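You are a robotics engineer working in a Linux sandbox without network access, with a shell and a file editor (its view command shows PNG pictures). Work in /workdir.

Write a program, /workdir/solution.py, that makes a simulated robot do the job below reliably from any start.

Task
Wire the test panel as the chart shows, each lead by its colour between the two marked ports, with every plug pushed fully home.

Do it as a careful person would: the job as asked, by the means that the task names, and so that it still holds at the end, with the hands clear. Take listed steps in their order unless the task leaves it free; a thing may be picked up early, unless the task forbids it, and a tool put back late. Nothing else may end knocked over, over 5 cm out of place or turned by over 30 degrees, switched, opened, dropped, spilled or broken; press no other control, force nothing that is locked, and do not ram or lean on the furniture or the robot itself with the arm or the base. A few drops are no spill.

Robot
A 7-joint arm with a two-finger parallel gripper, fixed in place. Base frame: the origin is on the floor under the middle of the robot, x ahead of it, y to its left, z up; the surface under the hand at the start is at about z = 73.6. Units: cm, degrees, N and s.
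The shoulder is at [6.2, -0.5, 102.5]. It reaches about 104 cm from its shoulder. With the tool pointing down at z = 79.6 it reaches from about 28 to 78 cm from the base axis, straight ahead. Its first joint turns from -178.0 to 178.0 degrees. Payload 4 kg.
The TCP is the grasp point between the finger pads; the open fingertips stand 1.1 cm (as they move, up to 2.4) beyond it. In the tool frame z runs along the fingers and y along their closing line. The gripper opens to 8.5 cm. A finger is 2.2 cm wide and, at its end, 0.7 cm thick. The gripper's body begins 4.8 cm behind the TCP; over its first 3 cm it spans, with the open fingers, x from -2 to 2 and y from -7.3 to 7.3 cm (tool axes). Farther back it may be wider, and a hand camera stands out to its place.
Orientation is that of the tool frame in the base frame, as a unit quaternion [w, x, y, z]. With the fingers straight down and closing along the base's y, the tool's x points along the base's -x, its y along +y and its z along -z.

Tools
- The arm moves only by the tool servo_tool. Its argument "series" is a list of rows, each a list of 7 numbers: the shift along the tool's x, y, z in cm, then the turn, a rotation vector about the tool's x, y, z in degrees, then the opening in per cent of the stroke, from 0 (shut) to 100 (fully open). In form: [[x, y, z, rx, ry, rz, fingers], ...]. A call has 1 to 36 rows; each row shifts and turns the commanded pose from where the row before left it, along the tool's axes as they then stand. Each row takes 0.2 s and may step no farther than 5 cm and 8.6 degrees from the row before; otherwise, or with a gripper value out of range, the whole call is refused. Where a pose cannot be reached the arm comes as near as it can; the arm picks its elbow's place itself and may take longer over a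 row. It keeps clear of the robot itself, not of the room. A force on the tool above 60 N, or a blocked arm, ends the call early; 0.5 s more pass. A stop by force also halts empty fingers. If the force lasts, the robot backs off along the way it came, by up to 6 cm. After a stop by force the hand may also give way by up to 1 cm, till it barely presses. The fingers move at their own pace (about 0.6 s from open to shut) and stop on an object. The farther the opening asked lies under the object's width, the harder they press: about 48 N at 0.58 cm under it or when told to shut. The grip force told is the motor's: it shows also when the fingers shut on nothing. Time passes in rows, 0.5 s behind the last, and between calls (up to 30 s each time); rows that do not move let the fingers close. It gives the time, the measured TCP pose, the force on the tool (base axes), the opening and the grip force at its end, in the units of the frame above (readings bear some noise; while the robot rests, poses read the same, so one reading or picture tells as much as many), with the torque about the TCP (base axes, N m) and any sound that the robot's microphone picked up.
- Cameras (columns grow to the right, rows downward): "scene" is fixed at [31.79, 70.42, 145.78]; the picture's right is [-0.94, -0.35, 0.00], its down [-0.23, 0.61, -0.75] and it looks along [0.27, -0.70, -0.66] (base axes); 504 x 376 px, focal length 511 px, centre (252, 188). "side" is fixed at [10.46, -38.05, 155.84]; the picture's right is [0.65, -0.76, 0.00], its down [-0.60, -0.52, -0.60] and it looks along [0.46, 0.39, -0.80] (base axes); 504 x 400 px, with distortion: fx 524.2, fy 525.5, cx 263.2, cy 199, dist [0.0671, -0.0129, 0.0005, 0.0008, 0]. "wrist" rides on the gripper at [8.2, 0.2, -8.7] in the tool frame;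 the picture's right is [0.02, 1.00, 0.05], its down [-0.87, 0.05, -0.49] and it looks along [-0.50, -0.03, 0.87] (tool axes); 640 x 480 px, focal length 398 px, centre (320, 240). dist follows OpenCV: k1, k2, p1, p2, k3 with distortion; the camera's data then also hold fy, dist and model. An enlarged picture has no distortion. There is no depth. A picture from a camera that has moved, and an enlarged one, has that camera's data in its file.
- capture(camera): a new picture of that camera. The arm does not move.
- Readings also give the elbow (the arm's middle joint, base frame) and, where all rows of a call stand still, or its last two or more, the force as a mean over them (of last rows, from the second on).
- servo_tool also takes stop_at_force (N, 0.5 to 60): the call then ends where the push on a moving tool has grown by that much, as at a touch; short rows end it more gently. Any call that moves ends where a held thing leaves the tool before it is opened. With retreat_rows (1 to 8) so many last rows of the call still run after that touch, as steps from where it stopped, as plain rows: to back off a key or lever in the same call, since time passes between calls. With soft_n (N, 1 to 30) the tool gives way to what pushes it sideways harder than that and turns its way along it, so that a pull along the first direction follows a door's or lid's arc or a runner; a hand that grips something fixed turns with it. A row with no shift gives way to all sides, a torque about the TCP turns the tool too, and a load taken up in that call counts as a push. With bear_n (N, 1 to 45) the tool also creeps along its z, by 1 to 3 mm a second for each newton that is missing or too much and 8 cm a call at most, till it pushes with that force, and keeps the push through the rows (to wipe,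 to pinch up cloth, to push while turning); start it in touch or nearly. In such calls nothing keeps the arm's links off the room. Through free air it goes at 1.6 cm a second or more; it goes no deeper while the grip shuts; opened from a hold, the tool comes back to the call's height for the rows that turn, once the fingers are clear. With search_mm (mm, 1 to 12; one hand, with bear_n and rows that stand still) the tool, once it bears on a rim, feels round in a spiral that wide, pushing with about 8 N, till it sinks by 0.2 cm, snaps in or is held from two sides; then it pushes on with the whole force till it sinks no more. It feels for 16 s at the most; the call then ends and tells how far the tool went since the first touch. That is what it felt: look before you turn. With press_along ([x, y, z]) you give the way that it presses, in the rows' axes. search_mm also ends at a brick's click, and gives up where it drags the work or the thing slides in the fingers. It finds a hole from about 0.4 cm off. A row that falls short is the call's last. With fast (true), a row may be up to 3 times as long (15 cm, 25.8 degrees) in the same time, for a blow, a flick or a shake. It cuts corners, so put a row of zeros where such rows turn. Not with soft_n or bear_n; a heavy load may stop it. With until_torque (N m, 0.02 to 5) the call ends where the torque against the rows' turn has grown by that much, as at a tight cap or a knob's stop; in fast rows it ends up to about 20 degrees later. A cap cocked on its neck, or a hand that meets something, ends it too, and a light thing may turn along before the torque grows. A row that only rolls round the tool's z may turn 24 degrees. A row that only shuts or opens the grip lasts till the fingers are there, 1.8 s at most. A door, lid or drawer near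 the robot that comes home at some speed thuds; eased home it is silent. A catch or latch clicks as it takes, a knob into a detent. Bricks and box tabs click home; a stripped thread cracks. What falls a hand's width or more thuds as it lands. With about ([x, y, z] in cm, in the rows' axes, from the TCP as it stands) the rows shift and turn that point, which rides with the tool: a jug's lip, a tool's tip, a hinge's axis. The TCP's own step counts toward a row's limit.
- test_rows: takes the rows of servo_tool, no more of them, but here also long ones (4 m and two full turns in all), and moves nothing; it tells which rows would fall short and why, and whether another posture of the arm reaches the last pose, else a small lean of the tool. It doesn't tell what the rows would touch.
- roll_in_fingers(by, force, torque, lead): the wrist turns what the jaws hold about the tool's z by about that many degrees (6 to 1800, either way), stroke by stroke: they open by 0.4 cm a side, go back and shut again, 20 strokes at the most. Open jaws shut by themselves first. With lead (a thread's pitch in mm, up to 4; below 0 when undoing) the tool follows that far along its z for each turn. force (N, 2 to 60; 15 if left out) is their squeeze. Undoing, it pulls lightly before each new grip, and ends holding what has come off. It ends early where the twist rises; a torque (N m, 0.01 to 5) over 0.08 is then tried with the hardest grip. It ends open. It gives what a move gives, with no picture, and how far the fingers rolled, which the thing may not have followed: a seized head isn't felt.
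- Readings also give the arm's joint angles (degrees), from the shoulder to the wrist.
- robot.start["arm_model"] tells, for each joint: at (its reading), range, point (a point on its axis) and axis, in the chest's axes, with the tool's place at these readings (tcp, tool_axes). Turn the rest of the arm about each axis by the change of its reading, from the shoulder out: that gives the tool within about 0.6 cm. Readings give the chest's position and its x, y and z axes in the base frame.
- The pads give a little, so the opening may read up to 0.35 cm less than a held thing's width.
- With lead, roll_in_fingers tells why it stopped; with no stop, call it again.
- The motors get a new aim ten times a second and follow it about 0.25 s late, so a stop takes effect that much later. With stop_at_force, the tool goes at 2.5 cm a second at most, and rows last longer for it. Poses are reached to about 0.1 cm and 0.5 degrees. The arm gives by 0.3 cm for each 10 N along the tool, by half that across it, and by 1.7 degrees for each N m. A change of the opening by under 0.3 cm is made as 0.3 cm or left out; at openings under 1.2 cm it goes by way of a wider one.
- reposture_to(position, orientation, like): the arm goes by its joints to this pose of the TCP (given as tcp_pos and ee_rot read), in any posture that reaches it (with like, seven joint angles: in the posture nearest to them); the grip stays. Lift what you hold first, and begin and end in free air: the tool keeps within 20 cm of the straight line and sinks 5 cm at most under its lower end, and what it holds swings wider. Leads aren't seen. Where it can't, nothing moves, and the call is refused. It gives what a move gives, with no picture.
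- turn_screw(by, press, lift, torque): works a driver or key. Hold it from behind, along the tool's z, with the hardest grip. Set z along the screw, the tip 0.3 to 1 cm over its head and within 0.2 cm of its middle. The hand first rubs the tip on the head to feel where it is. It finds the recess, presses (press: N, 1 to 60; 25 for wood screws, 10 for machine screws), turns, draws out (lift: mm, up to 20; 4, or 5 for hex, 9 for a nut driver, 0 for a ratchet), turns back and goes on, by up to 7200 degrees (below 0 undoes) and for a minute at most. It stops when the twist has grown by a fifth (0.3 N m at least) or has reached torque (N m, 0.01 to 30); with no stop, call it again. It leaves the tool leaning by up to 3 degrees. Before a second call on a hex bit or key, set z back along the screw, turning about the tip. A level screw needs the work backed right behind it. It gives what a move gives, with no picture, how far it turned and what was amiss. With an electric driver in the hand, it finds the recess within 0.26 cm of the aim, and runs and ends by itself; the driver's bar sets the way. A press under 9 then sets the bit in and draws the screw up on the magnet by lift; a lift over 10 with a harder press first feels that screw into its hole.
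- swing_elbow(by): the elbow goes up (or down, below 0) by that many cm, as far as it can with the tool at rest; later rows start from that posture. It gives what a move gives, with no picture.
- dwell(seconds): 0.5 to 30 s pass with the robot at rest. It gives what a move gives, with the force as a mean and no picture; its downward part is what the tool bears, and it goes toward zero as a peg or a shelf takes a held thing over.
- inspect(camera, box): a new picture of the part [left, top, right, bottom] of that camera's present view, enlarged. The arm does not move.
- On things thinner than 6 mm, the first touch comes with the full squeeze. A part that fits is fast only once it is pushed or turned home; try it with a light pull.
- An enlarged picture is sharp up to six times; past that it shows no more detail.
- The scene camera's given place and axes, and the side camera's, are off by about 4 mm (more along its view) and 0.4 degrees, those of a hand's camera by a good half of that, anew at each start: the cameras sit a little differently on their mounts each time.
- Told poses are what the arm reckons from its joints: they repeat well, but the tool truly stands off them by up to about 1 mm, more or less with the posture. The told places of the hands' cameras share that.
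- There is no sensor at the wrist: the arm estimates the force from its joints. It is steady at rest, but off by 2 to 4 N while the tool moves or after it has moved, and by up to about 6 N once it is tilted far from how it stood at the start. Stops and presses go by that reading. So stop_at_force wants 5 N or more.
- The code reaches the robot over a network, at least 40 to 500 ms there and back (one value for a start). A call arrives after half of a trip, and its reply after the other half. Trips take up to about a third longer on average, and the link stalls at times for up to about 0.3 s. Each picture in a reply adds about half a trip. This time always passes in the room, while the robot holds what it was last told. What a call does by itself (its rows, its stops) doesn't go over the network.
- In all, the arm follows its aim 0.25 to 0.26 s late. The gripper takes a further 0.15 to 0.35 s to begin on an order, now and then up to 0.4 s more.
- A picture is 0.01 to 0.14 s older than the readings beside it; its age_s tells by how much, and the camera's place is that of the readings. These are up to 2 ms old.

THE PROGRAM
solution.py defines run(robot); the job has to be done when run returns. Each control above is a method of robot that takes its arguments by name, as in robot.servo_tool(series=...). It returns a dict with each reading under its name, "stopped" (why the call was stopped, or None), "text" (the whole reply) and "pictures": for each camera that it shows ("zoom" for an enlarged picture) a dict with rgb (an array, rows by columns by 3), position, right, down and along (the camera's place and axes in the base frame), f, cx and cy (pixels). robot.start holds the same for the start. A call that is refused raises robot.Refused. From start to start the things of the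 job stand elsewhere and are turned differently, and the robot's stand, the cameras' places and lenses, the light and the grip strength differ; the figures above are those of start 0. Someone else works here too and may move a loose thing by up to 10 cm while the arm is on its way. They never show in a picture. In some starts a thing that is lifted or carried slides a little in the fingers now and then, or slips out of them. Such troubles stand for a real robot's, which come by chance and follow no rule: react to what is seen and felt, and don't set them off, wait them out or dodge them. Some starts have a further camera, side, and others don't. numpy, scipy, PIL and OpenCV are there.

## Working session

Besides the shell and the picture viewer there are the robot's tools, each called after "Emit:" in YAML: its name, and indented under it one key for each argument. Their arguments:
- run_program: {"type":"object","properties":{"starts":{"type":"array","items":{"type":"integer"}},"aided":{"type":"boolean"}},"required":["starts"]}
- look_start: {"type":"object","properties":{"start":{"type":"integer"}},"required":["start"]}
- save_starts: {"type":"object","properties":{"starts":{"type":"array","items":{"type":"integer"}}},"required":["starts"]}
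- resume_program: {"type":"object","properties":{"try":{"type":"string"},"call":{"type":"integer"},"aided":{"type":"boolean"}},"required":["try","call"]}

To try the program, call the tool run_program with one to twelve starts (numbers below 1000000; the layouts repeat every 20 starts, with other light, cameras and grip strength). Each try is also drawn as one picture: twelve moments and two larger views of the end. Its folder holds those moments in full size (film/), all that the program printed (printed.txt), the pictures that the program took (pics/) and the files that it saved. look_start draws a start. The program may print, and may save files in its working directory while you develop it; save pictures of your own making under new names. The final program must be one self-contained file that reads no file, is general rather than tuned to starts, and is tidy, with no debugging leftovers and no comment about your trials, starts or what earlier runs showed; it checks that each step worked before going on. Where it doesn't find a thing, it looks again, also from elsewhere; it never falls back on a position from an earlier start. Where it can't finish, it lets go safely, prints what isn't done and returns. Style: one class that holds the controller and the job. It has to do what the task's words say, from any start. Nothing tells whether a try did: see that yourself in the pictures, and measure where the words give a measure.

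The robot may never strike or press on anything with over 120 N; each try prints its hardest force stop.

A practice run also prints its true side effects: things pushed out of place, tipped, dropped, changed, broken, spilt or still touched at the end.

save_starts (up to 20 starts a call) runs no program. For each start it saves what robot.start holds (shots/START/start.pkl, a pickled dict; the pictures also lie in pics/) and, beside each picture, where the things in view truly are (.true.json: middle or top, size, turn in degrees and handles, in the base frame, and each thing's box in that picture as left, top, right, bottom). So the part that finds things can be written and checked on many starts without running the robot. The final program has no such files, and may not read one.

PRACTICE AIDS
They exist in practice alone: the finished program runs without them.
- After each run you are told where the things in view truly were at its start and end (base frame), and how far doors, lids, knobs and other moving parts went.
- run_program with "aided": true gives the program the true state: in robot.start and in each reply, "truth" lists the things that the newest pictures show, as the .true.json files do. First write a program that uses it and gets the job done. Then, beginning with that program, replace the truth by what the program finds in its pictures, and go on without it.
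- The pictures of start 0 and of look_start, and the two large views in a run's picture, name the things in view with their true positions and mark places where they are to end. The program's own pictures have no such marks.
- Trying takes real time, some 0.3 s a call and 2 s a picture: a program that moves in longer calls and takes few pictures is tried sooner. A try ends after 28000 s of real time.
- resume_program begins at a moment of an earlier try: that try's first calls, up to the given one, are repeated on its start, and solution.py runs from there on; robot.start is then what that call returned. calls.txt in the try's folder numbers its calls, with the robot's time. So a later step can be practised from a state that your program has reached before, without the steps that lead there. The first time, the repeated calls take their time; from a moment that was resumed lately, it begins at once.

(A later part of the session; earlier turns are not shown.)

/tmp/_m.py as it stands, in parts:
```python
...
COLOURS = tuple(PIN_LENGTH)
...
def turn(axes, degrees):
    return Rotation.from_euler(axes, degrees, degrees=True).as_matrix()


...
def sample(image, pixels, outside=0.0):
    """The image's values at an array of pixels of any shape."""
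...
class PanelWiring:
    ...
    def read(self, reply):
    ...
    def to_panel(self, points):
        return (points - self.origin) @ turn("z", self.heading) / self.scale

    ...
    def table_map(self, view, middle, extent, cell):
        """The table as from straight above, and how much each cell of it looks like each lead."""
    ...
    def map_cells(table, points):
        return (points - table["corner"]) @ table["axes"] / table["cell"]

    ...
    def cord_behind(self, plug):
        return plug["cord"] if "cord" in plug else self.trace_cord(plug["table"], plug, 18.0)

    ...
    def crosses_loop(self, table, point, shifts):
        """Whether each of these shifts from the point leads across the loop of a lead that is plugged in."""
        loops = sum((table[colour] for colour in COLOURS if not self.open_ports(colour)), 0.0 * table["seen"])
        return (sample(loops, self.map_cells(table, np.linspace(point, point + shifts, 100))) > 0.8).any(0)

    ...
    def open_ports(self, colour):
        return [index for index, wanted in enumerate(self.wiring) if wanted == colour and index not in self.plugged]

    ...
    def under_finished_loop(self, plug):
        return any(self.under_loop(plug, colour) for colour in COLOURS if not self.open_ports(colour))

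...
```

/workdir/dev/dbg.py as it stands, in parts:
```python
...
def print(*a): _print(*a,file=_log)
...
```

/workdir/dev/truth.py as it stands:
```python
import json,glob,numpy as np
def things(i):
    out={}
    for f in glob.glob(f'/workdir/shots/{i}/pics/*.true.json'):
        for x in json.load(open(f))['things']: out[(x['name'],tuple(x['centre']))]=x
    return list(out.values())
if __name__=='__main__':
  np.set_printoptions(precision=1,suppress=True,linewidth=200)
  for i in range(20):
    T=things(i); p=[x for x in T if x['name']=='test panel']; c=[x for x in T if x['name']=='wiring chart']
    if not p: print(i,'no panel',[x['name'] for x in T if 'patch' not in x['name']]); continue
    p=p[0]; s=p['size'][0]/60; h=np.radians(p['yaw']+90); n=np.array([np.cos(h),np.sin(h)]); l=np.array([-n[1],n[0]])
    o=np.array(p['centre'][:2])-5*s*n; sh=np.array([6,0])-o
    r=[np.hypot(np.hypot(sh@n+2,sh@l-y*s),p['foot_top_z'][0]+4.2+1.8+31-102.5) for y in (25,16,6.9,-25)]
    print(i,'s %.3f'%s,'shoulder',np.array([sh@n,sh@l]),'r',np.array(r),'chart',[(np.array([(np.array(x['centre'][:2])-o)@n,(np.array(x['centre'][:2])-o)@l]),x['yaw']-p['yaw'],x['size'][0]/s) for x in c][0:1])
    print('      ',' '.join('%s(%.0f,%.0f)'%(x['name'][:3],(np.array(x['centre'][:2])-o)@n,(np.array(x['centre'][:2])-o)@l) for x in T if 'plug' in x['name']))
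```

```bash
cd /workdir && cat dev/off.py; cat > /tmp/lp.py <<'E'
from off import *
import re
for d in sorted(sum([glob.glob(f'runs/{a}') for a in ('029_*','030_*','032_*','033_*','038_*','039_*')],[])):
    if not os.path.exists(d+'/log.txt'): continue
    txt=open(d+'/log.txt').read()
    for r in txt.split('=== round')[1:]:
        L=r.split('\n'); k=None; ex=None
        for l in L:
            if l.startswith('  view') and ex is None: k=int(l.split()[1])
            if l.startswith('examine'): ex=l
        if not ex: continue
        col=ex.split()[1]; pose=np.array([float(x) for x in ex.split('[')[1].split(']')[0].split()])
        from exams import at
        try: j,v=at(d,k)
        except Exception as e: continue
        p={'pose':pose,'colour':col}
        if j.under_finished_loop(p):
            t=j.table_map(v,pose[:3],(18.,18.),0.06); p['table']=t
            back=bool(j.crosses_loop(t,pose[:3],-14*turn('z',j.heading)[:,0]))
            cord=j.cord_behind(p)
            loops=sum((t[c] for c in COLOURS if not j.open_ports(c)),0*t['seen'])
            pts=np.concatenate([np.linspace(a,b,10) for a,b in zip(cord[:-1,:3],cord[1:,:3])]) if len(cord)>1 else np.zeros((1,3))
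            cc=bool((sample(loops,j.map_cells(t,pts))>0.8).any())
            print(d[5:],L[0].split()[0],col,len(j.open_ports(col)),j.to_panel(pose[:3])[:2].round(),'back',back,'cord',cc,[w for w in ('shift','CAUGHT','FAIL','TUG') if re.search('^'+w,r,re.M)])
E
sed -i '1a import os' /tmp/lp.py; ./py /tmp/lp.py
```

```text
import sys,pickle,glob,time,importlib.util,numpy as np,cv2,types
sys.path.insert(0,'/workdir/dev')
from truth import things
np.set_printoptions(precision=3,suppress=True,linewidth=200)
src=''.join(open(f).read() for f in sorted(glob.glob('/workdir/dev/[a-z]_*.py')))
open('/tmp/_m.py','w').write(src)
exec(compile(src,'/tmp/_m.py','exec'))
def job(i=0):
    r=types.SimpleNamespace(start=pickle.load(open(f'/workdir/shots/{i%20}/start.pkl','rb'))); return PanelWiring(r)
def load(f,j=None):
    v=pickle.load(open(f,'rb')); v['rgb']=cv2.imdecode(v.pop('png'),1)
    if j is not None:
        j.__dict__.update(v['state'])
        if 'tcp' in v: j.tcp,j.axes,j.gap=v['tcp'],v['tool'],v['gap']
    return v
def grid(ims,out,c=3,w=640,h=None):
    h=h or w*3//4; o=[]
    for im in ims:
        s=min(w/im.shape[1],h/im.shape[0]); im=cv2.resize(im,None,fx=s,fy=s,interpolation=cv2.INTER_AREA if s<1 else cv2.INTER_CUBIC)
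        z=np.zeros((h,w,3),np.uint8); z[:min(h,im.shape[0]),:min(w,im.shape[1])]=im[:h,:w]; o.append(z)
    while len(o)%c: o.append(np.zeros_like(o[0]))
    cv2.imwrite(out,np.vstack([np.hstack(o[k:k+c]) for k in range(0,len(o),c)])[:,:,::-1])
def drawplug(j,im,v,pose,col=(0,255,0),k=1):
    for u in project(v,j.outline(pose,v['eye'])[0]): cv2.circle(im,tuple(int(x) for x in np.round((u+0.5)*k-0.5)),1,col,-1)
def evim(t):
    im=np.dstack([t['red']+t['white'],t['white']+t['black'],t['blue']+t['white']])*0.8+0.2*t['seen'][...,None]
    return (np.clip(im,0,1)*255).astype(np.uint8).transpose(1,0,2).copy()
def true_err(j,plug,T):
    pose=plug['pose'];c=pose[:3]+plug_axis(pose)*(PIN_LENGTH[plug['colour']]-1)/2*j.scale
    L=[x for x in T if x['name']==plug['colour']+' patch plug']
    if not L: return None
    x=min(L,key=lambda x:np.linalg.norm(c-x['centre']))
    return np.r_[(c-x['centre'])@turn('z',pose[3]),(pose[3]-x['yaw'])%180-90,pose[4],x['tilt']-90]
PanelWiring.true_error=lambda *a:None
np.set_printoptions(legacy='1.25')
029_start115 10 red 1 [-20.   7.] back False cord False ['shift']
029_start125 6 red 2 [-16.   1.] back False cord True ['shift']
029_start125 7 red 2 [-15.   3.] back False cord True []
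029_start125 8 red 1 [-19.   1.] back False cord False []
029_start130 4 red 2 [-13.  15.] back False cord True ['shift']
029_start130 6 red 1 [-11.  11.] back True cord False ['shift']
029_start130 7 red 1 [-11.  11.] back True cord False ['shift']
029_start130 8 red 1 [-11.  11.] back True cord False ['shift']
029_start130 9 red 1 [-11.  11.] back True cord False ['shift']
029_start130 11 black 1 [-10.  -4.] back False cord False []
029_start130 12 red 1 [-13.   7.] back False cord True []
029_start131 8 red 2 [-21.   0.] back False cord False []
029_start131 9 red 1 [-18.   9.] back True cord False ['shift']
029_start131 10 red 1 [-18.   9.] back True cord True ['shift']
029_start131 11 red 1 [-20.   1.] back False cord False []
029_start132 8 red 2 [-18.   8.] back False cord False []
029_start132 9 red 1 [-5. -8.] back True cord False ['shift']
029_start132 10 red 1 [-13. -13.] back False cord False []
029_start135 6 blue 1 [-18.   2.] back False cord False []
029_start135 7 red 2 [-20.   8.] back False cord True ['shift']
029_start135 8 red 2 [-19.  13.] back False cord True []
029_start139 12 black 2 [-9. -6.] back False cord False []
029_start139 13 black 1 [-4. 16.] back True cord False ['shift']
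029_start139 14 black 1 [-3. 17.] back False cord False ['shift']
030_start140 10 black 1 [-9. -2.] back False cord False []
030_start142 6 black 1 [-8. -7.] back False cord False []
030_start143 7 red 1 [-17.  13.] back True cord True ['shift']
030_start143 8 red 1 [-17.   5.] back False cord False []
030_start146 9 red 2 [-21.  -4.] back True cord False []
030_start146 10 red 1 [-18.  -0.] back False cord False []
030_start147 5 black 1 [-11. -10.] back False cord False []
030_start148 9 blue 1 [-13.  -6.] back True cord False []
030_start150 6 black 1 [-13.  -6.] back False cord False []
030_start159 6 black 1 [-3. 12.] back True cord False ['shift']
030_start159 7 black 1 [-7. 17.] back True cord False ['shift']
032_start151 7 red 1 [-18.   8.] back True cord False ['shift']
032_start151 8 red 1 [-17.   8.] back True cord True ['shift']
032_start151 9 red 1 [-18.   2.] back False cord False []
032_start154 7 black 1 [-11.  18.] back False cord False []
032_start155 7 blue 1 [-18.   2.] back False cord False ['shift']
032_start155 11 red 1 [-18.   4.] back False cord False ['shift']
032_start155 12 red 1 [-20.  -3.] back False cord False []
032_start157 4 black 1 [-9. 15.] back False cord True ['shift']
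032_start157 5 black 1 [-9. 15.] back False cord True ['shift']
032_start157 6 black 1 [-13.  17.] back False cord True ['FAIL']
032_start157 18 blue 1 [-2. -5.] back False cord False ['shift']
032_start170 5 black 1 [-12.  -5.] back False cord False []
032_start179 13 black 1 [-9.  7.] back False cord True ['shift']
032_start179 16 blue 1 [-8. -5.] back False cord False []
032_start199 8 black 1 [-4. 10.] back True cord True ['shift']
032_start199 9 black 1 [-11.  16.] back False cord False []
032_start199 14 blue 1 [-3.  0.] back False cord False ['shift']
033_start179 10 red 2 [-21.   5.] back False cord True ['shift']
033_start179 12 red 1 [-14.   2.] back False cord False []
033_start199 5 black 1 [-6. 10.] back True cord True []
033_start199 7 blue 1 [-3.  3.] back True cord True ['shift']
033_start199 8 blue 1 [-6.  5.] back True cord True ['shift']
033_start199 9 blue 1 [-11.  10.] back True cord True []
033_start199 10 red 2 [-16.  -6.] back True cord True ['shift']
033_start199 11 red 2 [-16.  -6.] back True cord True ['shift']
033_start199 12 red 2 [-16.  -6.] back True cord True ['shift']
033_start199 14 red 1 [-17.  -7.] back True cord True ['shift']
033_start199 15 red 1 [-14. -11.] back True cord True ['shift', 'CAUGHT', 'TUG']
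033_start199 16 red 1 [-16. -10.] back False cord False ['shift']
033_start199 17 red 1 [-19.  -6.] back False cord False []
033_start203 7 red 1 [-14.  12.] back True cord True ['shift']
033_start203 8 red 1 [-18.   5.] back False cord False []
033_start215 9 red 2 [-21.  -1.] back False cord False ['shift']
033_start219 10 red 1 [-17.   1.] back False cord False []
033_start239 8 black 1 [-5. 15.] back True cord True ['shift']
038_start311 9 red 1 [-17.  10.] back True cord True []
038_start323 5 black 1 [-14.  11.] back True cord False ['shift']
038_start329 8 black 1 [-20. -10.] back True cord True []
038_start331 7 red 1 [-18.   8.] back True cord False ['shift']
038_start331 8 red 1 [-18.   8.] back True cord True ['shift']
038_start331 9 red 1 [-19.   2.] back False cord False []
038_start335 8 blue 1 [-18.   1.] back False cord False []
038_start335 9 red 2 [-21.   5.] back False cord True ['shift']
038_start335 11 red 1 [-21.  10.] back False cord True []
038_start337 13 white 1 [-20. -13.] back False cord False []
038_start359 6 black 1 [-1.  9.] back True cord False ['shift']
038_start359 7 black 1 [-5.  7.] back True cord True ['shift']
038_start359 8 black 1 [-9.  8.] back True cord True ['shift']
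038_start359 9 black 1 [-14.   9.] back True cord False ['shift']
039_start309 5 red 1 [-7. 11.] back True cord True ['CAUGHT', 'FAIL']
039_start309 6 red 1 [-9.  9.] back True cord True ['shift']
039_start340 8 black 1 [-9. -6.] back False cord False ['shift']
039_start340 9 black 1 [-13. -12.] back False cord False []
039_start344 5 black 1 [-12. -10.] back False cord False []
039_start347 5 black 1 [-6. -6.] back False cord False []
039_start355 5 black 2 [-5. -5.] back False cord True ['shift']
039_start355 6 black 2 [-12. -10.] back False cord False ['shift']
039_start355 11 blue 1 [-12.  18.] back False cord False ['shift']
039_start355 12 blue 1 [-17.  17.] back False cord False []
039_start369 6 red 1 [-13.  15.] back False cord True []
039_start369 8 black 1 [-21.  -9.] back False cord True ['shift']
039_start379 6 black 1 [-1.  9.] back True cord False ['shift']
039_start379 7 black 1 [-10.  12.] back True cord False ['shift']
```

```bash
cd /workdir && ./mkfinal && wc -l solution.py && awk 'length>120{print FILENAME": "FNR": "length}' solution.py; grep -n "DBG\|truth\|open(\|pickle\|print(" solution.py; python3 -m pyflakes solution.py 2>&1 | head; python3 - <<'E'
import re,ast
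s=open('/workdir/solution.py').read()
t=ast.parse(s)
names=[n.name for n in ast.walk(t) if isinstance(n,ast.FunctionDef)]+[x.id for n in t.body if isinstance(n,ast.Assign) for x in n.targets]
print('unused',[n for n in names if len(re.findall(r'\b'+n+r'\b',s))<2])
for f in ast.walk(t):
    if isinstance(f,ast.FunctionDef):
        st={n.id for n in ast.walk(f) if isinstance(n,ast.Name) and isinstance(n.ctx,ast.Store)}|{a.arg for a in f.args.args}
        ld={n.id for n in ast.walk(f) if isinstance(n,ast.Name) and isinstance(n.ctx,ast.Load)}
        u=st-ld-{'_'}
        if u: print(f.name,u)
E
cat dev/c_panel.py
```

```text
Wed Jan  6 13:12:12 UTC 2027
1431 solution.py
1416:                print("Not done: the test panel was not found.")
1418:                print("Not done: the chart could not be read.")
1423:            print(f"Stopped, as the robot refused a move: {refusal}")
1427:                print(f"Not done: no {colour} plug is fully home in port {index + 1} from the left.")
python3.13: No module named pyflakes
unused ['__init__']

    # ------------------------------------------------------------------ the panel

    def from_panel(self, points):
        return self.origin + self.scale * np.asarray(points, float) @ turn("z", self.heading).T

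    def to_panel(self, points):
        return (points - self.origin) @ turn("z", self.heading) / self.scale

    def port(self, index):
        return self.from_panel([0.0, PORT_Y[index], PORT_Z])

    @staticmethod
    def box_colours(logs):
        """How much each pixel looks like each of the coloured boxes, from its colour against a neutral one."""
        chroma = logs[..., [0, 2]] - logs[..., 1:2]
        strength = np.linalg.norm(chroma, axis=-1) + 1e-6
        return {name: ramp(strength, 0.15, 0.28) * ramp(chroma @ np.float32(hue) / strength, 0.85, 0.95)
                for name, hue in BOX_HUES.items()}

    def spot_panel(self, views):
        """Sets the panel's rough place from its coloured boxes; gives how well they match, up to 1."""
        points, owners = [], []
        for name, (right, left, top) in BOXES.items():
            for y in np.linspace(right + 1.2, left - 1.2, 5 if name == "teal" else 3):
                points += [(0.0, y, 2.7), (0.0, y, top - 1.0), (3.0, y, top), (8.5, y, top), (-4.0, y, 0.0)]
                owners += [name] * 4 + [None]
        points += [(x, y, z) for x, z in ((0.0, 4.0), (4.0, 7.0)) for y in (14.0, 19.0, -34.0)]
        owners += [None] * 6
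        weights = np.array([[1.0 if owner == name else -0.7 for name in BOXES] for owner in owners], np.float32)
        points = np.array(points) * self.scale
        maps = [self.box_colours(log_colour(view["rgb"], 1.0)) for view in views]
        maps = [cv2.GaussianBlur(np.dstack(list(colours.values())), (0, 0), 2.0) for colours in maps]

        def best_of(xs, ys, headings):
            origins = np.array([(x, y, self.origin[2]) for x in xs for y in ys if 40 < np.hypot(x, y) < 95])
            scores = np.zeros((len(headings), len(origins)))
            for row, heading in enumerate(headings):
                placed = origins[:, None] + points @ turn("z", heading).T
                for view, colours in zip(views, maps):
                    scores[row] += (sample(colours, project(view, placed)) * weights).sum((1, 2))
            row, column = np.unravel_index(scores.argmax(), scores.shape)
            return origins[column], float(headings[row]), scores.max() / (weights > 0).sum()

        origin, heading, _ = best_of(np.arange(-10, 95, 2.5), np.arange(-90, 90, 2.5), np.arange(-100, 101, 8))
        near = np.arange(-3.0, 3.1, 0.5)
        self.origin, self.heading, match = best_of(origin[0] + near, origin[1] + near, heading + 2.5 * near)
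        return match

    def face_picture(self, view, middle, half):
        """A part of the panel's front as seen square on; what is hidden is not a number."""
        ys, zs = (centre + FACE_CELL * np.arange(-count, count + 1) for centre, count in zip(middle, half))
        y, z = np.meshgrid(ys, zs)
        shade = np.where(self.clear_of_fingers(view), view["rgb"][..., :2].mean(-1), np.nan).astype(np.float32)
        return sample(shade, project(view, self.from_panel(np.dstack([0 * y, y, z]))), np.nan)

    def find_marks(self, view, patterns, middle, slack, floor):
        """Where the patterns show on the panel's front, within the slack of the middle; best first."""
        rows, columns = (size // 2 for size in patterns[0].shape)
        play = np.round(np.divide(slack, FACE_CELL) * np.ones(2)).astype(int)
        shade = self.face_picture(view, middle, play + [columns, rows])
        hidden = ndimage.maximum_filter(np.isnan(shade), patterns[0].shape)[rows:-rows, columns:-columns]
        scores = [cv2.matchTemplate(np.nan_to_num(shade), pattern, cv2.TM_CCOEFF_NORMED) for pattern in patterns]
        score = np.where(hidden, -1.0, np.max(scores, axis=0))
        marks = []
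        for row, column in peaks(score, floor, 21):
            if 0 < row < score.shape[0] - 1 and 0 < column < score.shape[1] - 1:
                lines = np.array([score[row, column - 1:column + 2], score[row - 1:row + 2, column]])
                if lines.min() > 0:
                    fine = 0.5 * (lines[:, 0] - lines[:, 2]) / (lines @ [1.0, -2.0, 1.0] - 1e-9)
                    place = middle + FACE_CELL * ([column, row] - play + fine)
                    marks.append({"place": place, "pixel": project(view, self.from_panel([0.0, *place])),
                                  "score": score[row, column]})
        return marks

    def port_patterns(self, view, size=1.0):
        """A port's hole and rings, for both sizes of hole and for dark and light paint."""
        radius = np.hypot(*np.mgrid[-19:20, -19:20]) * FACE_CELL / size
        blur = max(0.8, 0.7 * np.linalg.norm(self.origin - view["eye"]) / view["f"] / FACE_CELL)
        rings = [np.select([radius < hole, radius < hole + 0.07, radius < 0.44, radius < 0.64],
                           [0.0, 1.6, paint, 1.0], paint) for hole, paint in ((0.21, 0.35), (0.31, 0.25), (0.21, 1.1))]
        return [cv2.GaussianBlur(ring.astype(np.float32), (0, 0), blur) for ring in rings]

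    def middle_ports(self, view):
        """Sightings of the row of four evenly spaced ports, for a panel that is known only roughly."""
        rings = [ring for size in (0.8, 0.9, 1.0, 1.1, 1.2, 1.3) for ring in self.port_patterns(view, size)]
        marks = self.find_marks(view, rings, (0.0, PORT_Z), (16.0, 6.0), 0.55)[:20]
        best, best_score = [], 0.0
        for row in itertools.combinations(sorted(marks, key=lambda mark: -mark["place"][0]), 4):
            steps = -np.diff([mark["place"] for mark in row], axis=0)
            score = sum(mark["score"] for mark in row)
            if np.ptp(steps, axis=0).max() < 0.4 and np.abs(steps - [4.8, 0.0]).max() < 1.4 and score > best_score:
                best, best_score = row, score
        return [(view, (0.0, y, PORT_Z), mark["pixel"]) for y, mark in zip(PORT_Y[2:], best)]

    def sight_marks(self, view, slack):
        """Sightings of the empty ports and of the labels: the view, the place on the panel and the pixel."""
        rings = self.port_patterns(view)
        sought = [(rings, y, PORT_Z) for index, y in enumerate(PORT_Y) if index not in self.plugged and slack < 1.5]
        sought += [([label], PORT_Y[index], LABEL_Z) for index, label in self.labels.items()]
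        return [(view, (0.0, y, z), mark["pixel"]) for patterns, y, z in sought
                for mark in self.find_marks(view, patterns, (y, z), slack, 0.7)[:1]]

    def fit_panel(self, sightings, spread):
        """Fits the panel's origin, heading and scale and the camera's mounting; gives the typical miss in cm."""
        first = np.r_[self.origin, self.heading, self.scale, self.mount_error]
        spread = np.r_[spread[:5], [spread[5]] * 6] + 1e-4

        def errors(values):
            self.origin, self.heading, self.scale, self.mount_error = values[:3], values[3], values[4], values[5:]
            misses = []
            for view, mark, pixel in sightings:
                point = self.from_panel(mark)
                misses.append((project(self.corrected(view, self.mount_error), point) - pixel)
                              * np.linalg.norm(point - view["eye"]) / view["f"])
            return np.r_[np.ravel(misses) / 0.04, (values - first) / spread]

        fit = least_squares(errors, first, loss="soft_l1", x_scale=spread)
        return 0.04 * np.percentile(np.abs(errors(fit.x)[:-len(first)]), 75)

    def survey_panel(self, standoff):
        """Finds the ports from several sides, which also calibrates the hand camera, and notes their labels."""
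        self.labels = {}
        middle = self.from_panel([0.0, 0.0, PORT_Z])
        views = [self.look_at(middle, (self.heading + swing, 0.0, 25.0), standoff) for swing in (-15.0, 25.0)]
        sightings = [sighting for view in views for sighting in self.middle_ports(view)]
        if len(sightings) < 8 or self.fit_panel(sightings, [5.0, 5.0, 2.0, 10.0, 0.1, 0.0]) > 0.3:
            return False
        for y, swing, roll, pitch, distance in ((17, 20, 0, 28, 26), (0, 75, -35, 0, 24), (-4, 10, 0, 0, 21),
                                                (0, -50, 25, 0, 24), (-17, -5, 0, 28, 26), (0, 10, 0, 35, 26)):
            target = self.from_panel([0.0, y, PORT_Z])
            views.append(self.look_at(target, (self.heading + swing, roll, pitch), distance))
        for slack in (1.0, 0.4):
            sightings = [sighting for view in views for sighting in self.sight_marks(view, slack)]
            miss = self.fit_panel(sightings, [5.0, 5.0, 2.0, 10.0, 0.1, 0.3])
            views = [self.corrected(view, self.mount_error) for view in views]
        inward = turn("z", self.heading)[:, 0]
        for index, y in enumerate(PORT_Y):
            lines = [self.port(index) - view["eye"] for view in views]
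            for best in np.argsort([-(line @ inward) / (line @ line) for line in lines]):
                label = self.face_picture(views[best], (y, LABEL_Z), (50, 18))
                if not np.isnan(label).any():
                    self.labels[index] = label
                    break
        print('survey', len(sightings), miss, self.origin, self.heading, self.scale, self.mount_error)  # DBG
        return miss < 0.12 and len({mark for _, mark, _ in sightings}) >= 6

    def find_panel(self):
        views = [self.make_view(picture, False) for name, picture in self.robot.start["pictures"].items()
                 if name != "wrist"]
        match = self.spot_panel([self.lens, *views])
        self.take_posture()
        for standoff in (30.0, 38.0, 27.0, 34.0):
            if match > 0.5 and self.survey_panel(standoff):
                return True
            self.origin[2], self.scale, self.mount_error = TABLE_Z, 1.0, np.zeros(6)
            match = self.search_panel()
        return False

    def search_panel(self):
        """Looks round for the panel's coloured boxes."""
        views, azimuth = [], bearing(self.lens["tcp"])
        for heading in (azimuth + 45.0, azimuth + 10.0, azimuth - 25.0):
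            self.travel(turn("z", heading) @ [55.0, 0.0, self.origin[2] + 34.0], (heading, 0.0, 12.0))
            views.append(self.look())
        views.append(self.make_view(self.robot.capture(camera="scene")["pictures"]["scene"], False))
        return self.spot_panel(views)

    def track_panel(self, view):
        """Follows the panel, which stands loose, by its ports and labels. False if it is not about where it was."""
        before = self.origin, self.heading
        for slacks in ((0.5,), (3.5, 0.5)):
            for slack in slacks:
                sightings = self.sight_marks(view, slack)
                found = len(sightings) >= 2 and self.fit_panel(sightings, [1.0, 1.0, 0.03, 2.0, 0.0, 0.0]) < 0.1
                if not found:
                    break
            print('track', slacks, len(sightings), found, self.origin - before[0], self.heading - before[1])  # DBG
            if found:
                return True
            self.origin, self.heading = before
        return False

    def find_panel_again(self):
        print('AGAIN')  # DBG
        for attempt in range(3):
            if attempt:
                self.search_panel()
            middle = self.from_panel([0.0, 0.0, PORT_Z])
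            if all(self.track_panel(self.look_at(middle, (self.heading + swing, 0.0, 25.0), distance))
                   for swing, distance in ((0.0, 36.0), (15.0, 28.0))):
                return True
        return False

    # ------------------------------------------------------------------ the chart

    def chart_boxes(self, view):
        """The pixels of the teal, green and orange boxes as they are drawn in a row on the chart."""
        logs, light = log_colour(view["rgb"], 1.0), view["rgb"].min(-1)
        paper = np.median(logs[light >= np.percentile(light, 92)], axis=0)
        choices = []
        for likeness in self.box_colours(logs - paper).values():
            mask = cv2.morphologyEx(np.uint8(likeness > 0.3), cv2.MORPH_CLOSE, disc(view["f"] / 80))
            blobs, count = ndimage.label(ndimage.binary_opening(ndimage.binary_fill_holes(mask), disc(view["f"] / 55)))
            cut_off = np.r_[blobs[0], blobs[-1]]
            choices.append([np.argwhere(blobs == label) for label in range(1, count + 1) if label not in cut_off])
        for boxes in itertools.product(*choices):
            teal, green, orange = (box.mean(0) for box in boxes)
            span = teal[1] - orange[1]
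            down, across = np.abs(0.36 * teal + 0.64 * orange - green)
            if down < 0.25 * span and across < 0.08 * span and all(0.04 < len(box) / span ** 2 < 0.6 for box in boxes):
                return boxes
        return None

    def chart_colours(self, view):
        """The colours of the lines that leave the chart's row of boxes, from left to right."""
        rgb = view["rgb"].astype(np.float32)
        boxes = self.chart_boxes(view)
        if not boxes:
            return []
        rows, columns = np.concatenate([box[np.unique(box[:, 1], return_index=True)[1][8:-8]] for box in boxes]).T
        slope, row = least_squares(lambda line: np.polyval(line, columns) - rows, [0.0, np.median(rows)],
                                   loss="soft_l1").x
        middle = boxes[0][:, 1].mean()
        span = middle - boxes[2][:, 1].mean()
        # The hand camera sees the chart upside down.
        columns = np.arange(middle + 1.2 * span, middle - 1.14 * span, -0.5)
        pixels = np.column_stack([columns, slope * columns + row])
        strip = np.mean([sample(rgb, pixels - [0.0, share * span]) for share in (0.05, 0.06, 0.07)], axis=0)
        strip /= ndimage.median_filter(strip, (int(span), 1), mode="reflect") + 1.0
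        lines, _ = ndimage.label(ndimage.binary_closing(strip.min(1) < 0.87, np.ones(int(0.15 * span))))
        colours = []
        for (line,) in ndimage.find_objects(lines):
            third = (line.stop - line.start) // 3
            red, green, blue = strip[line.start + third:line.stop - third].mean(0)
            if third > 0.02 * span:
                colours.append("red" if red > 1.3 * green + 0.1 else "blue" if blue > 1.5 * red + 0.15
                               else "white" if green > 0.6 else "black")
        return colours[-len(PORT_Y):]

    def read_chart(self):
        """Notes the colour that the chart gives to each port."""
        looks = ((0, 0, 42), (-8, 0, 44), (8, 0, 44), (0, 12, 50), (0, -12, 50), (0, 0, 36))
        for height, (y, swing, distance) in itertools.product((18.0, 13.0), looks):
            view = self.look_at(self.from_panel([22.0, y, height]), (self.heading + swing, 0.0, 40.0), distance)
            boxes = self.chart_boxes(view)
            if boxes:
                teal, _, orange = (box.mean(0)[::-1] for box in boxes)
                view = self.zoom(teal, 2.7 * np.linalg.norm(teal - orange))
            else:
                view = self.enlarge(self.from_panel([22.0, y, 19.0]), 55.0)
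            colours = self.chart_colours(view)
            print('chart', colours)  # DBG
            if sorted(colours) == sorted(2 * COLOURS):
                self.wiring = colours
                return True
        return False
```

Emit:
run_program:
  starts: [400,401,402,403,404,405,406,407,408,409,410,411]

```text
start 400: the program ran to its end; ended at 1055 s after 424 calls; force stops 0; side effects: none; picture: runs/040_start400/film.png
truly, at the start (base frame, cm): black patch lead middle [57.7, -7.1, 74.1]; black patch plug middle [51.8, 4.9, 74.3], turned 8.0 degrees; black patch plug middle [58.8, 4.8, 74.3], turned -21.0 degrees; white patch lead middle [54.6, -16.1, 74.1]; white patch plug middle [52.8, -6.1, 74.3], turned -165.0 degrees; white patch plug middle [61.4, -8.6, 74.3], turned 149.0 degrees; red patch lead middle [55.4, 14.8, 74.0]; red patch plug middle [46.6, 20.2, 74.3], turned -133.0 degrees; red patch plug middle [49.5, 21.3, 74.3], turned -127.0 degrees; blue patch lead middle [38.2, -9.6, 73.9]; blue patch plug middle [36.1, 6.1, 74.3], turned 172.0 degrees; blue patch plug middle [45.9, 1.9, 74.3], turned 172.0 degrees
truly, at the end (base frame, cm): black patch lead middle [58.1, 24.8, 75.4]; black patch plug middle [70.0, 38.0, 77.8], turned -95.0 degrees; black patch plug middle [67.6, 14.4, 77.8], turned -92.0 degrees; white patch lead middle [64.1, 27.7, 75.8]; white patch plug middle [68.3, 19.1, 77.8], turned 84.0 degrees; white patch plug middle [69.2, 28.6, 77.8], turned 84.0 degrees; red patch lead middle [58.4, 0.1, 76.3]; red patch plug middle [66.8, 4.7, 77.8], turned 84.0 degrees; red patch plug middle [65.8, -4.7, 77.8], turned -96.0 degrees; blue patch lead middle [56.1, -5.2, 76.3]; blue patch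 plug middle [64.9, -14.1, 77.8], turned 88.0 degrees; blue patch plug middle [67.3, 9.5, 77.8], turned 84.0 degrees; test panel middle [74.7, 11.2, 78.1], turned -96.0 degrees

start 401: the program ran to its end; ended at 885 s after 341 calls; force stops 0; side effects: none; picture: runs/040_start401/film.png
truly, at the start (base frame, cm): black patch lead middle [50.5, 14.7, 75.3]; black patch plug middle [45.4, 27.3, 75.5], turned -168.0 degrees; black patch plug middle [49.7, 28.5, 75.7], turned -159.0 degrees; white patch lead middle [61.8, 6.9, 75.2]; white patch plug middle [55.4, 14.0, 75.5], turned -150.0 degrees; white patch plug middle [59.0, 15.9, 75.6], turned -157.0 degrees; red patch lead middle [47.9, 26.2, 75.2]; red patch plug middle [40.4, 27.4, 75.5], turned -122.0 degrees; red patch plug middle [39.7, 31.4, 75.5], turned 51.0 degrees; blue patch lead middle [41.1, 1.3, 75.2]; blue patch plug middle [31.9, 9.7, 75.5], turned -152.0 degrees; blue patch plug middle [32.0, 13.0, 75.5], turned -136.0 degrees
truly, at the end (base frame, cm): black patch lead middle [50.5, 43.1, 77.0]; black patch plug middle [57.8, 40.7, 78.7], turned -79.0 degrees; black patch plug middle [53.6, 62.1, 78.7], turned 102.0 degrees; white patch lead middle [48.5, 47.0, 77.2]; white patch plug middle [57.2, 45.1, 78.7], turned 101.0 degrees; white patch plug middle [55.5, 53.7, 78.7], turned 101.0 degrees; red patch lead middle [53.2, 27.6, 76.9]; red patch plug middle [61.5, 23.5, 78.7], turned -82.0 degrees; red patch plug middle [59.8, 32.1, 78.7], turned -77.0 degrees; blue patch lead middle [53.0, 22.7, 76.3]; blue patch plug middle [58.9, 36.4, 78.7], turned 101.0 degrees; blue patch plug middle [63.2, 15.0, 78.7], turned 101.0 degrees; test panel middle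 [65.0, 39.9, 79.0], turned -79.0 degrees

start 402: the program ran to its end; ended at 1003 s after 382 calls; force stops 0; side effects: none; picture: runs/040_start402/film.png
truly, at the start (base frame, cm): black patch lead middle [47.6, -2.5, 73.8]; black patch plug middle [46.2, 7.9, 74.2], turned 163.0 degrees; black patch plug middle [56.5, 11.2, 74.1], turned 146.0 degrees; white patch lead middle [58.1, -8.0, 73.9]; white patch plug middle [58.9, 2.2, 74.1], turned 174.0 degrees; white patch plug middle [64.1, -0.8, 74.1], turned 150.0 degrees; red patch lead middle [60.1, 20.1, 74.0]; red patch plug middle [50.5, 16.4, 74.1], turned -80.0 degrees; red patch plug middle [50.9, 21.6, 74.2], turned -88.0 degrees; blue patch lead middle [34.8, -10.8, 73.9]; blue patch plug middle [33.8, -5.6, 74.1], turned -98.0 degrees; blue patch plug middle [35.0, 4.6, 74.2], turned 159.0 degrees; test panel middle [76.3, 16.0, 78.0], turned -101.0 degrees
truly, at the end (base frame, cm): black patch lead middle [62.1, 33.8, 74.9]; black patch plug middle [69.4, 19.8, 77.7], turned 77.0 degrees; black patch plug middle [74.1, 43.2, 77.7], turned 79.0 degrees; white patch lead middle [63.5, 31.3, 76.0]; white patch plug middle [70.6, 24.5, 77.7], turned 78.0 degrees; white patch plug middle [72.5, 33.9, 77.7], turned 79.0 degrees; red patch lead middle [60.5, 4.5, 75.8]; red patch plug middle [67.8, 10.2, 77.7], turned 79.0 degrees; red patch plug middle [65.9, 0.8, 77.7], turned 79.0 degrees; blue patch lead middle [60.2, -0.7, 74.9]; blue patch plug middle [64.1, -8.5, 77.7], turned -103.0 degrees; blue patch plug middle [68.7, 15.0, 77.7], turned 77.0 degrees; test panel middle [76.3, 16.0, 78.0], turned -101.0 degrees

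start 403: the program ran to its end; ended at 833 s after 342 calls; force stops 0; side effects: none; picture: runs/040_start403/film.png
truly, at the start (base frame, cm): black patch lead middle [60.7, 10.2, 75.2]; black patch plug middle [53.4, 21.8, 75.6], turned -157.0 degrees; black patch plug middle [57.1, 23.4, 75.6], turned -157.0 degrees; white patch lead middle [56.6, 6.7, 76.1]; white patch plug middle [51.2, 15.7, 75.6], turned 171.0 degrees; white patch plug middle [63.1, 15.3, 75.6], turned 161.0 degrees; red patch lead middle [48.3, 29.9, 75.8]; red patch plug middle [41.0, 21.9, 75.6], turned -62.0 degrees; red patch plug middle [39.9, 30.0, 75.6], turned -38.0 degrees; blue patch lead middle [38.4, 3.8, 75.4]; blue patch plug middle [34.3, 17.1, 75.6], turned -163.0 degrees; blue patch plug middle [39.6, 16.9, 75.6], turned 171.0 degrees
truly, at the end (base frame, cm): black patch lead middle [49.3, 46.5, 76.2]; black patch plug middle [61.8, 37.9, 78.8], turned 97.0 degrees; black patch plug middle [57.5, 59.7, 78.8], turned 101.0 degrees; white patch lead middle [52.1, 44.7, 77.6]; white patch plug middle [61.2, 42.4, 78.8], turned 99.0 degrees; white patch plug middle [59.5, 51.1, 78.9], turned 101.0 degrees; red patch lead middle [59.4, 22.4, 76.8]; red patch plug middle [63.7, 29.1, 78.9], turned 101.0 degrees; red patch plug middle [65.5, 20.3, 78.9], turned 102.0 degrees; blue patch lead middle [58.8, 17.6, 76.5]; blue patch plug middle [67.1, 11.6, 78.9], turned -79.0 degrees; blue patch plug middle [62.9, 33.5, 78.8], turned 101.0 degrees; test panel middle [69.1, 37.0, 79.1], turned -79.0 degrees

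start 404: the program ran to its end; ended at 730 s after 290 calls; force stops 0; side effects: none; picture: runs/040_start404/film.png
truly, at the start (base frame, cm): black patch lead middle [43.2, -1.9, 73.7]; black patch plug middle [44.2, 11.9, 73.9], turned 166.0 degrees; black patch plug middle [48.1, 10.9, 73.9], turned 166.0 degrees; white patch lead middle [65.5, 4.2, 73.8]; white patch plug middle [59.8, 11.4, 73.9], turned -170.0 degrees; white patch plug middle [67.5, 15.0, 74.0], turned 172.0 degrees; red patch lead middle [56.0, 21.5, 74.2]; red patch plug middle [49.2, 15.8, 74.0], turned -52.0 degrees; red patch plug middle [45.5, 22.9, 74.0], turned -75.0 degrees; blue patch lead middle [50.1, -12.6, 73.7]; blue patch plug middle [42.9, 0.3, 73.9], turned -168.0 degrees; blue patch plug middle [50.5, -1.2, 73.9], turned 151.0 degrees
truly, at the end (base frame, cm): black patch lead middle [54.4, 36.3, 74.7]; black patch plug middle [65.2, 48.9, 77.2], turned 96.0 degrees; black patch plug middle [67.9, 26.7, 77.2], turned 96.0 degrees; white patch lead middle [59.1, 34.9, 75.5]; white patch plug middle [67.5, 31.2, 77.2], turned 96.0 degrees; white patch plug middle [66.5, 40.1, 77.3], turned 97.0 degrees; red patch lead middle [65.0, 11.4, 75.2]; red patch plug middle [69.2, 17.7, 77.3], turned 97.0 degrees; red patch plug middle [70.3, 8.8, 77.3], turned 97.0 degrees; blue patch lead middle [65.5, 5.6, 75.1]; blue patch plug middle [71.4, 0.0, 77.3], turned 99.0 degrees; blue patch plug middle [68.7, 22.2, 77.2], turned 89.0 degrees; test panel middle [75.1, 25.3, 77.6], turned -83.0 degrees

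start 405: the program ran to its end; ended at 788 s after 314 calls; force stops 0; side effects: none; picture: runs/040_start405/film.png
truly, at the start (base frame, cm): black patch lead middle [45.4, -16.2, 73.5]; black patch plug middle [44.5, -4.5, 73.8], turned -173.0 degrees; black patch plug middle [51.5, -1.8, 73.8], turned 166.0 degrees; white patch lead middle [49.8, -21.7, 73.5]; white patch plug middle [51.6, -11.6, 73.8], turned 154.0 degrees; white patch plug middle [54.6, -13.9, 73.8], turned 155.0 degrees; red patch lead middle [53.1, 3.0, 73.6]; red patch plug middle [46.6, 7.7, 73.8], turned -141.0 degrees; red patch plug middle [43.9, 6.8, 73.8], turned -123.0 degrees; blue patch lead middle [34.4, -9.8, 73.5]; blue patch plug middle [32.6, 1.3, 73.8], turned -155.0 degrees; blue patch plug middle [39.1, 4.3, 73.8], turned 127.0 degrees
truly, at the end (base frame, cm): black patch lead middle [57.4, 24.5, 74.7]; black patch plug middle [65.2, 11.5, 77.3], turned 75.0 degrees; black patch plug middle [69.1, 35.1, 77.3], turned 78.0 degrees; white patch lead middle [59.3, 23.0, 75.7]; white patch plug middle [66.2, 16.2, 77.3], turned 80.0 degrees; white patch plug middle [67.8, 25.7, 77.3], turned 81.0 degrees; red patch lead middle [58.6, -3.8, 75.5]; red patch plug middle [62.2, -7.7, 77.3], turned -99.0 degrees; red patch plug middle [63.8, 1.8, 77.3], turned 80.0 degrees; blue patch lead middle [54.7, -7.1, 75.1]; blue patch plug middle [60.7, -17.0, 77.3], turned 83.0 degrees; blue patch plug middle [64.6, 6.6, 77.3], turned 78.0 degrees; test panel middle [72.2, 7.8, 77.6], turned -99.0 degrees

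start 406: the program ran to its end; ended at 784 s after 325 calls; force stops 0; side effects: none; picture: runs/040_start406/film.png
truly, at the start (base frame, cm): black patch lead middle [51.1, -15.3, 74.7]; black patch plug middle [55.1, -2.1, 74.9], turned 152.0 degrees; black patch plug middle [58.7, -3.9, 74.9], turned 153.0 degrees; white patch lead middle [45.8, -14.8, 74.8]; white patch plug middle [42.0, -5.4, 74.9], turned -173.0 degrees; white patch plug middle [49.5, -5.5, 74.9], turned 179.0 degrees; red patch lead middle [52.6, 2.4, 75.2]; red patch plug middle [42.8, 3.6, 74.9], turned -122.0 degrees; red patch plug middle [44.5, 5.7, 74.9], turned -101.0 degrees; blue patch lead middle [33.5, -25.1, 74.6]; blue patch plug middle [30.3, -12.3, 74.9], turned -180.0 degrees; blue patch plug middle [32.0, -10.7, 74.9], turned -162.0 degrees
truly, at the end (base frame, cm): black patch lead middle [59.0, 19.8, 76.6]; black patch plug middle [65.8, 6.7, 78.3], turned -102.0 degrees; black patch plug middle [70.8, 29.1, 78.3], turned 74.0 degrees; white patch lead middle [59.2, 16.4, 76.3]; white patch plug middle [69.0, 20.2, 78.3], turned 77.0 degrees; white patch plug middle [67.0, 11.2, 78.3], turned 76.0 degrees; red patch lead middle [57.2, -7.1, 76.1]; red patch plug middle [64.0, -2.5, 78.3], turned 77.0 degrees; red patch plug middle [62.0, -11.5, 78.3], turned 78.0 degrees; blue patch lead middle [54.6, -9.1, 76.5]; blue patch plug middle [65.0, 2.0, 78.3], turned 77.0 degrees; blue patch plug middle [60.0, -20.4, 78.4], turned 81.0 degrees; test panel middle [72.4, 2.8, 78.6], turned -102.0 degrees

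start 407: the program ran to its end; ended at 768 s after 309 calls; force stops 0; side effects: none; picture: runs/040_start407/film.png
truly, at the start (base frame, cm): black patch lead middle [53.4, -7.6, 73.8]; black patch plug middle [48.5, 7.9, 74.1], turned -165.0 degrees; black patch plug middle [54.8, 3.4, 74.1], turned -156.0 degrees; white patch lead middle [63.4, -11.5, 74.2]; white patch plug middle [64.0, -6.6, 74.1], turned 138.0 degrees; white patch plug middle [68.5, -0.4, 74.1], turned 161.0 degrees; red patch lead middle [52.6, 25.3, 74.2]; red patch plug middle [47.3, 16.9, 74.1], turned -52.0 degrees; red patch plug middle [44.8, 20.2, 74.1], turned -53.0 degrees; blue patch lead middle [45.8, -8.3, 73.8]; blue patch plug middle [39.4, 4.1, 74.1], turned 140.0 degrees; blue patch plug middle [43.7, 1.5, 74.1], turned -108.0 degrees
truly, at the end (base frame, cm): black patch lead middle [53.7, 32.7, 74.9]; black patch plug middle [64.0, 46.1, 77.7], turned 95.0 degrees; black patch plug middle [67.3, 22.3, 77.7], turned 96.0 degrees; white patch lead middle [58.7, 30.0, 76.2]; white patch plug middle [66.9, 27.2, 77.7], turned 97.0 degrees; white patch plug middle [65.6, 36.7, 77.7], turned 98.0 degrees; red patch lead middle [66.0, 5.4, 76.4]; red patch plug middle [68.9, 12.7, 77.7], turned 98.0 degrees; red patch plug middle [70.3, 3.1, 77.7], turned 98.0 degrees; blue patch lead middle [66.1, 0.0, 74.9]; blue patch plug middle [71.6, -6.3, 77.7], turned 100.0 degrees; blue patch plug middle [68.3, 17.5, 77.7], turned 97.0 degrees

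start 408: the program ran to its end; ended at 892 s after 342 calls; force stops 0; side effects: none; picture: runs/040_start408/film.png
truly, at the start (base frame, cm): black patch lead middle [56.6, -35.4, 73.5]; black patch plug middle [50.2, -22.8, 73.7], turned -42.0 degrees; black patch plug middle [62.1, -23.6, 73.7], turned -135.0 degrees; white patch lead middle [57.9, -15.1, 73.5]; white patch plug middle [53.0, -6.6, 73.7], turned -166.0 degrees; white patch plug middle [57.1, -5.6, 73.7], turned -168.0 degrees; red patch lead middle [59.9, 3.9, 73.4]; red patch plug middle [50.5, 2.6, 73.7], turned -94.0 degrees; red patch plug middle [50.7, 4.2, 73.7], turned -88.0 degrees; blue patch lead middle [41.8, -24.5, 73.4]; blue patch plug middle [43.1, -13.5, 73.7], turned 180.0 degrees; blue patch plug middle [43.3, -9.3, 73.7], turned -166.0 degrees
truly, at the end (base frame, cm): black patch lead middle [65.0, 17.4, 75.5]; black patch plug middle [73.6, 4.7, 77.2], turned -84.0 degrees; black patch plug middle [78.0, 27.8, 77.2], turned 79.0 degrees; white patch lead middle [66.8, 14.0, 75.3]; white patch plug middle [76.5, 18.6, 77.2], turned -101.0 degrees; white patch plug middle [74.7, 9.3, 77.2], turned 79.0 degrees; red patch lead middle [63.8, -9.1, 75.6]; red patch plug middle [70.3, -14.0, 77.2], turned 83.0 degrees; red patch plug middle [72.0, -4.7, 77.2], turned 79.0 degrees; blue patch lead middle [61.0, -9.6, 74.4]; blue patch plug middle [68.6, -23.2, 77.2], turned 79.0 degrees; blue patch plug middle [72.9, 0.0, 77.2], turned 79.0 degrees

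start 409: the program ran to its end; ended at 864 s after 316 calls; force stops 0; side effects: none; picture: runs/040_start409/film.png
truly, at the start (base frame, cm): black patch lead middle [42.6, 1.5, 74.3]; black patch plug middle [43.3, 15.4, 74.6], turned 163.0 degrees; black patch plug middle [46.1, 12.5, 74.6], turned -150.0 degrees; white patch lead middle [63.7, 4.6, 74.4]; white patch plug middle [55.7, 8.8, 74.6], turned 37.0 degrees; white patch plug middle [59.7, 14.6, 74.6], turned -130.0 degrees; red patch lead middle [57.7, 26.7, 75.0]; red patch plug middle [48.4, 22.4, 74.6], turned -102.0 degrees; red patch plug middle [48.9, 30.6, 74.6], turned -85.0 degrees; blue patch lead middle [36.9, -2.5, 74.4]; blue patch plug middle [39.2, 11.0, 74.6], turned 167.0 degrees; blue patch plug middle [43.2, 10.4, 74.6], turned 168.0 degrees
truly, at the end (base frame, cm): black patch lead middle [61.2, 30.3, 76.3]; black patch plug middle [69.3, 21.8, 78.1], turned 82.0 degrees; black patch plug middle [71.5, 45.0, 78.1], turned 85.0 degrees; white patch lead middle [62.9, 31.1, 76.4]; white patch plug middle [70.0, 26.5, 78.1], turned -88.0 degrees; white patch plug middle [70.9, 35.8, 78.1], turned 84.0 degrees; red patch lead middle [60.4, 7.8, 76.3]; red patch plug middle [67.9, 3.1, 78.1], turned 85.0 degrees; red patch plug middle [68.7, 12.4, 78.1], turned 85.0 degrees; blue patch lead middle [58.9, 11.3, 75.7]; blue patch plug middle [69.1, 17.1, 78.1], turned 84.0 degrees; blue patch plug middle [67.0, -6.1, 78.1], turned 84.0 degrees; test panel middle [76.4, 18.8, 78.4], turned -95.0 degrees

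start 410: the program ran to its end; ended at 831 s after 304 calls; force stops 0; side effects: none; picture: runs/040_start410/film.png
truly, at the start (base frame, cm): black patch lead middle [52.6, -12.8, 74.3]; black patch plug middle [46.4, 0.0, 74.6], turned -165.0 degrees; black patch plug middle [56.6, 0.9, 74.6], turned 148.0 degrees; white patch lead middle [59.2, -15.7, 74.3]; white patch plug middle [58.4, -5.4, 74.6], turned 178.0 degrees; white patch plug middle [61.9, -7.1, 74.6], turned 165.0 degrees; red patch lead middle [59.5, 9.4, 74.3]; red patch plug middle [49.9, 8.4, 74.6], turned -97.0 degrees; red patch plug middle [50.3, 12.8, 74.7], turned -99.0 degrees; blue patch lead middle [36.8, -22.7, 74.2]; blue patch plug middle [39.4, -8.4, 74.6], turned 154.0 degrees; blue patch plug middle [42.8, -10.5, 74.6], turned 153.0 degrees
truly, at the end (base frame, cm): black patch lead middle [59.6, 21.4, 75.4]; black patch plug middle [72.7, 33.0, 78.2], turned 83.0 degrees; black patch plug middle [70.5, 8.8, 78.2], turned 82.0 degrees; white patch lead middle [64.6, 19.7, 76.1]; white patch plug middle [72.1, 23.4, 78.2], turned 85.0 degrees; white patch plug middle [71.2, 13.7, 78.2], turned 84.0 degrees; red patch lead middle [61.7, -5.7, 76.2]; red patch plug middle [68.9, -10.8, 78.2], turned 85.0 degrees; red patch plug middle [69.8, -1.1, 78.2], turned 85.0 degrees; blue patch lead middle [56.8, -7.0, 75.5]; blue patch plug middle [70.3, 3.8, 78.2], turned 84.0 degrees; blue patch plug middle [68.0, -20.4, 78.2], turned 85.0 degrees; test panel middle [77.9, 5.6, 78.5], turned -95.0 degrees

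start 411: the program ran to its end; ended at 853 s after 353 calls; force stops 0; side effects: none; picture: runs/040_start411/film.png
truly, at the start (base frame, cm): black patch lead middle [23.7, -44.9, 74.0]; black patch plug middle [36.7, -41.0, 74.3], turned 89.0 degrees; black patch plug middle [37.6, -45.1, 74.3], turned 98.0 degrees; white patch lead middle [24.1, -54.4, 74.1]; white patch plug middle [27.0, -45.1, 74.3], turned 158.0 degrees; white patch plug middle [31.0, -47.7, 74.4], turned 142.0 degrees; red patch lead middle [40.7, -38.2, 74.3]; red patch plug middle [32.9, -33.4, 74.4], turned -119.0 degrees; red patch plug middle [42.9, -27.1, 74.3], turned 174.0 degrees; blue patch lead middle [19.5, -43.3, 74.0]; blue patch plug middle [29.3, -32.2, 74.3], turned 110.0 degrees; blue patch plug middle [31.1, -37.3, 74.3], turned 140.0 degrees; test panel middle [50.4, -54.8, 77.9], turned -150.0 degrees
truly, at the end (base frame, cm): black patch lead middle [52.6, -31.4, 74.9]; black patch plug middle [68.4, -36.4, 77.6], turned 27.0 degrees; black patch plug middle [48.9, -47.5, 77.6], turned 20.0 degrees; white patch lead middle [52.0, -38.3, 75.7]; white patch plug middle [60.8, -41.0, 77.6], turned 29.0 degrees; white patch plug middle [53.0, -45.5, 77.6], turned 29.0 degrees; red patch lead middle [33.9, -48.7, 76.0]; red patch plug middle [41.1, -52.3, 77.6], turned 29.0 degrees; red patch plug middle [33.2, -56.7, 77.6], turned 29.0 degrees; blue patch lead middle [28.5, -45.3, 75.0]; blue patch plug middle [45.0, -50.0, 77.6], turned 29.0 degrees; blue patch plug middle [25.5, -61.1, 77.6], turned 29.0 degrees; test panel middle [50.4, -54.8, 77.9], turned -150.0 degrees
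```

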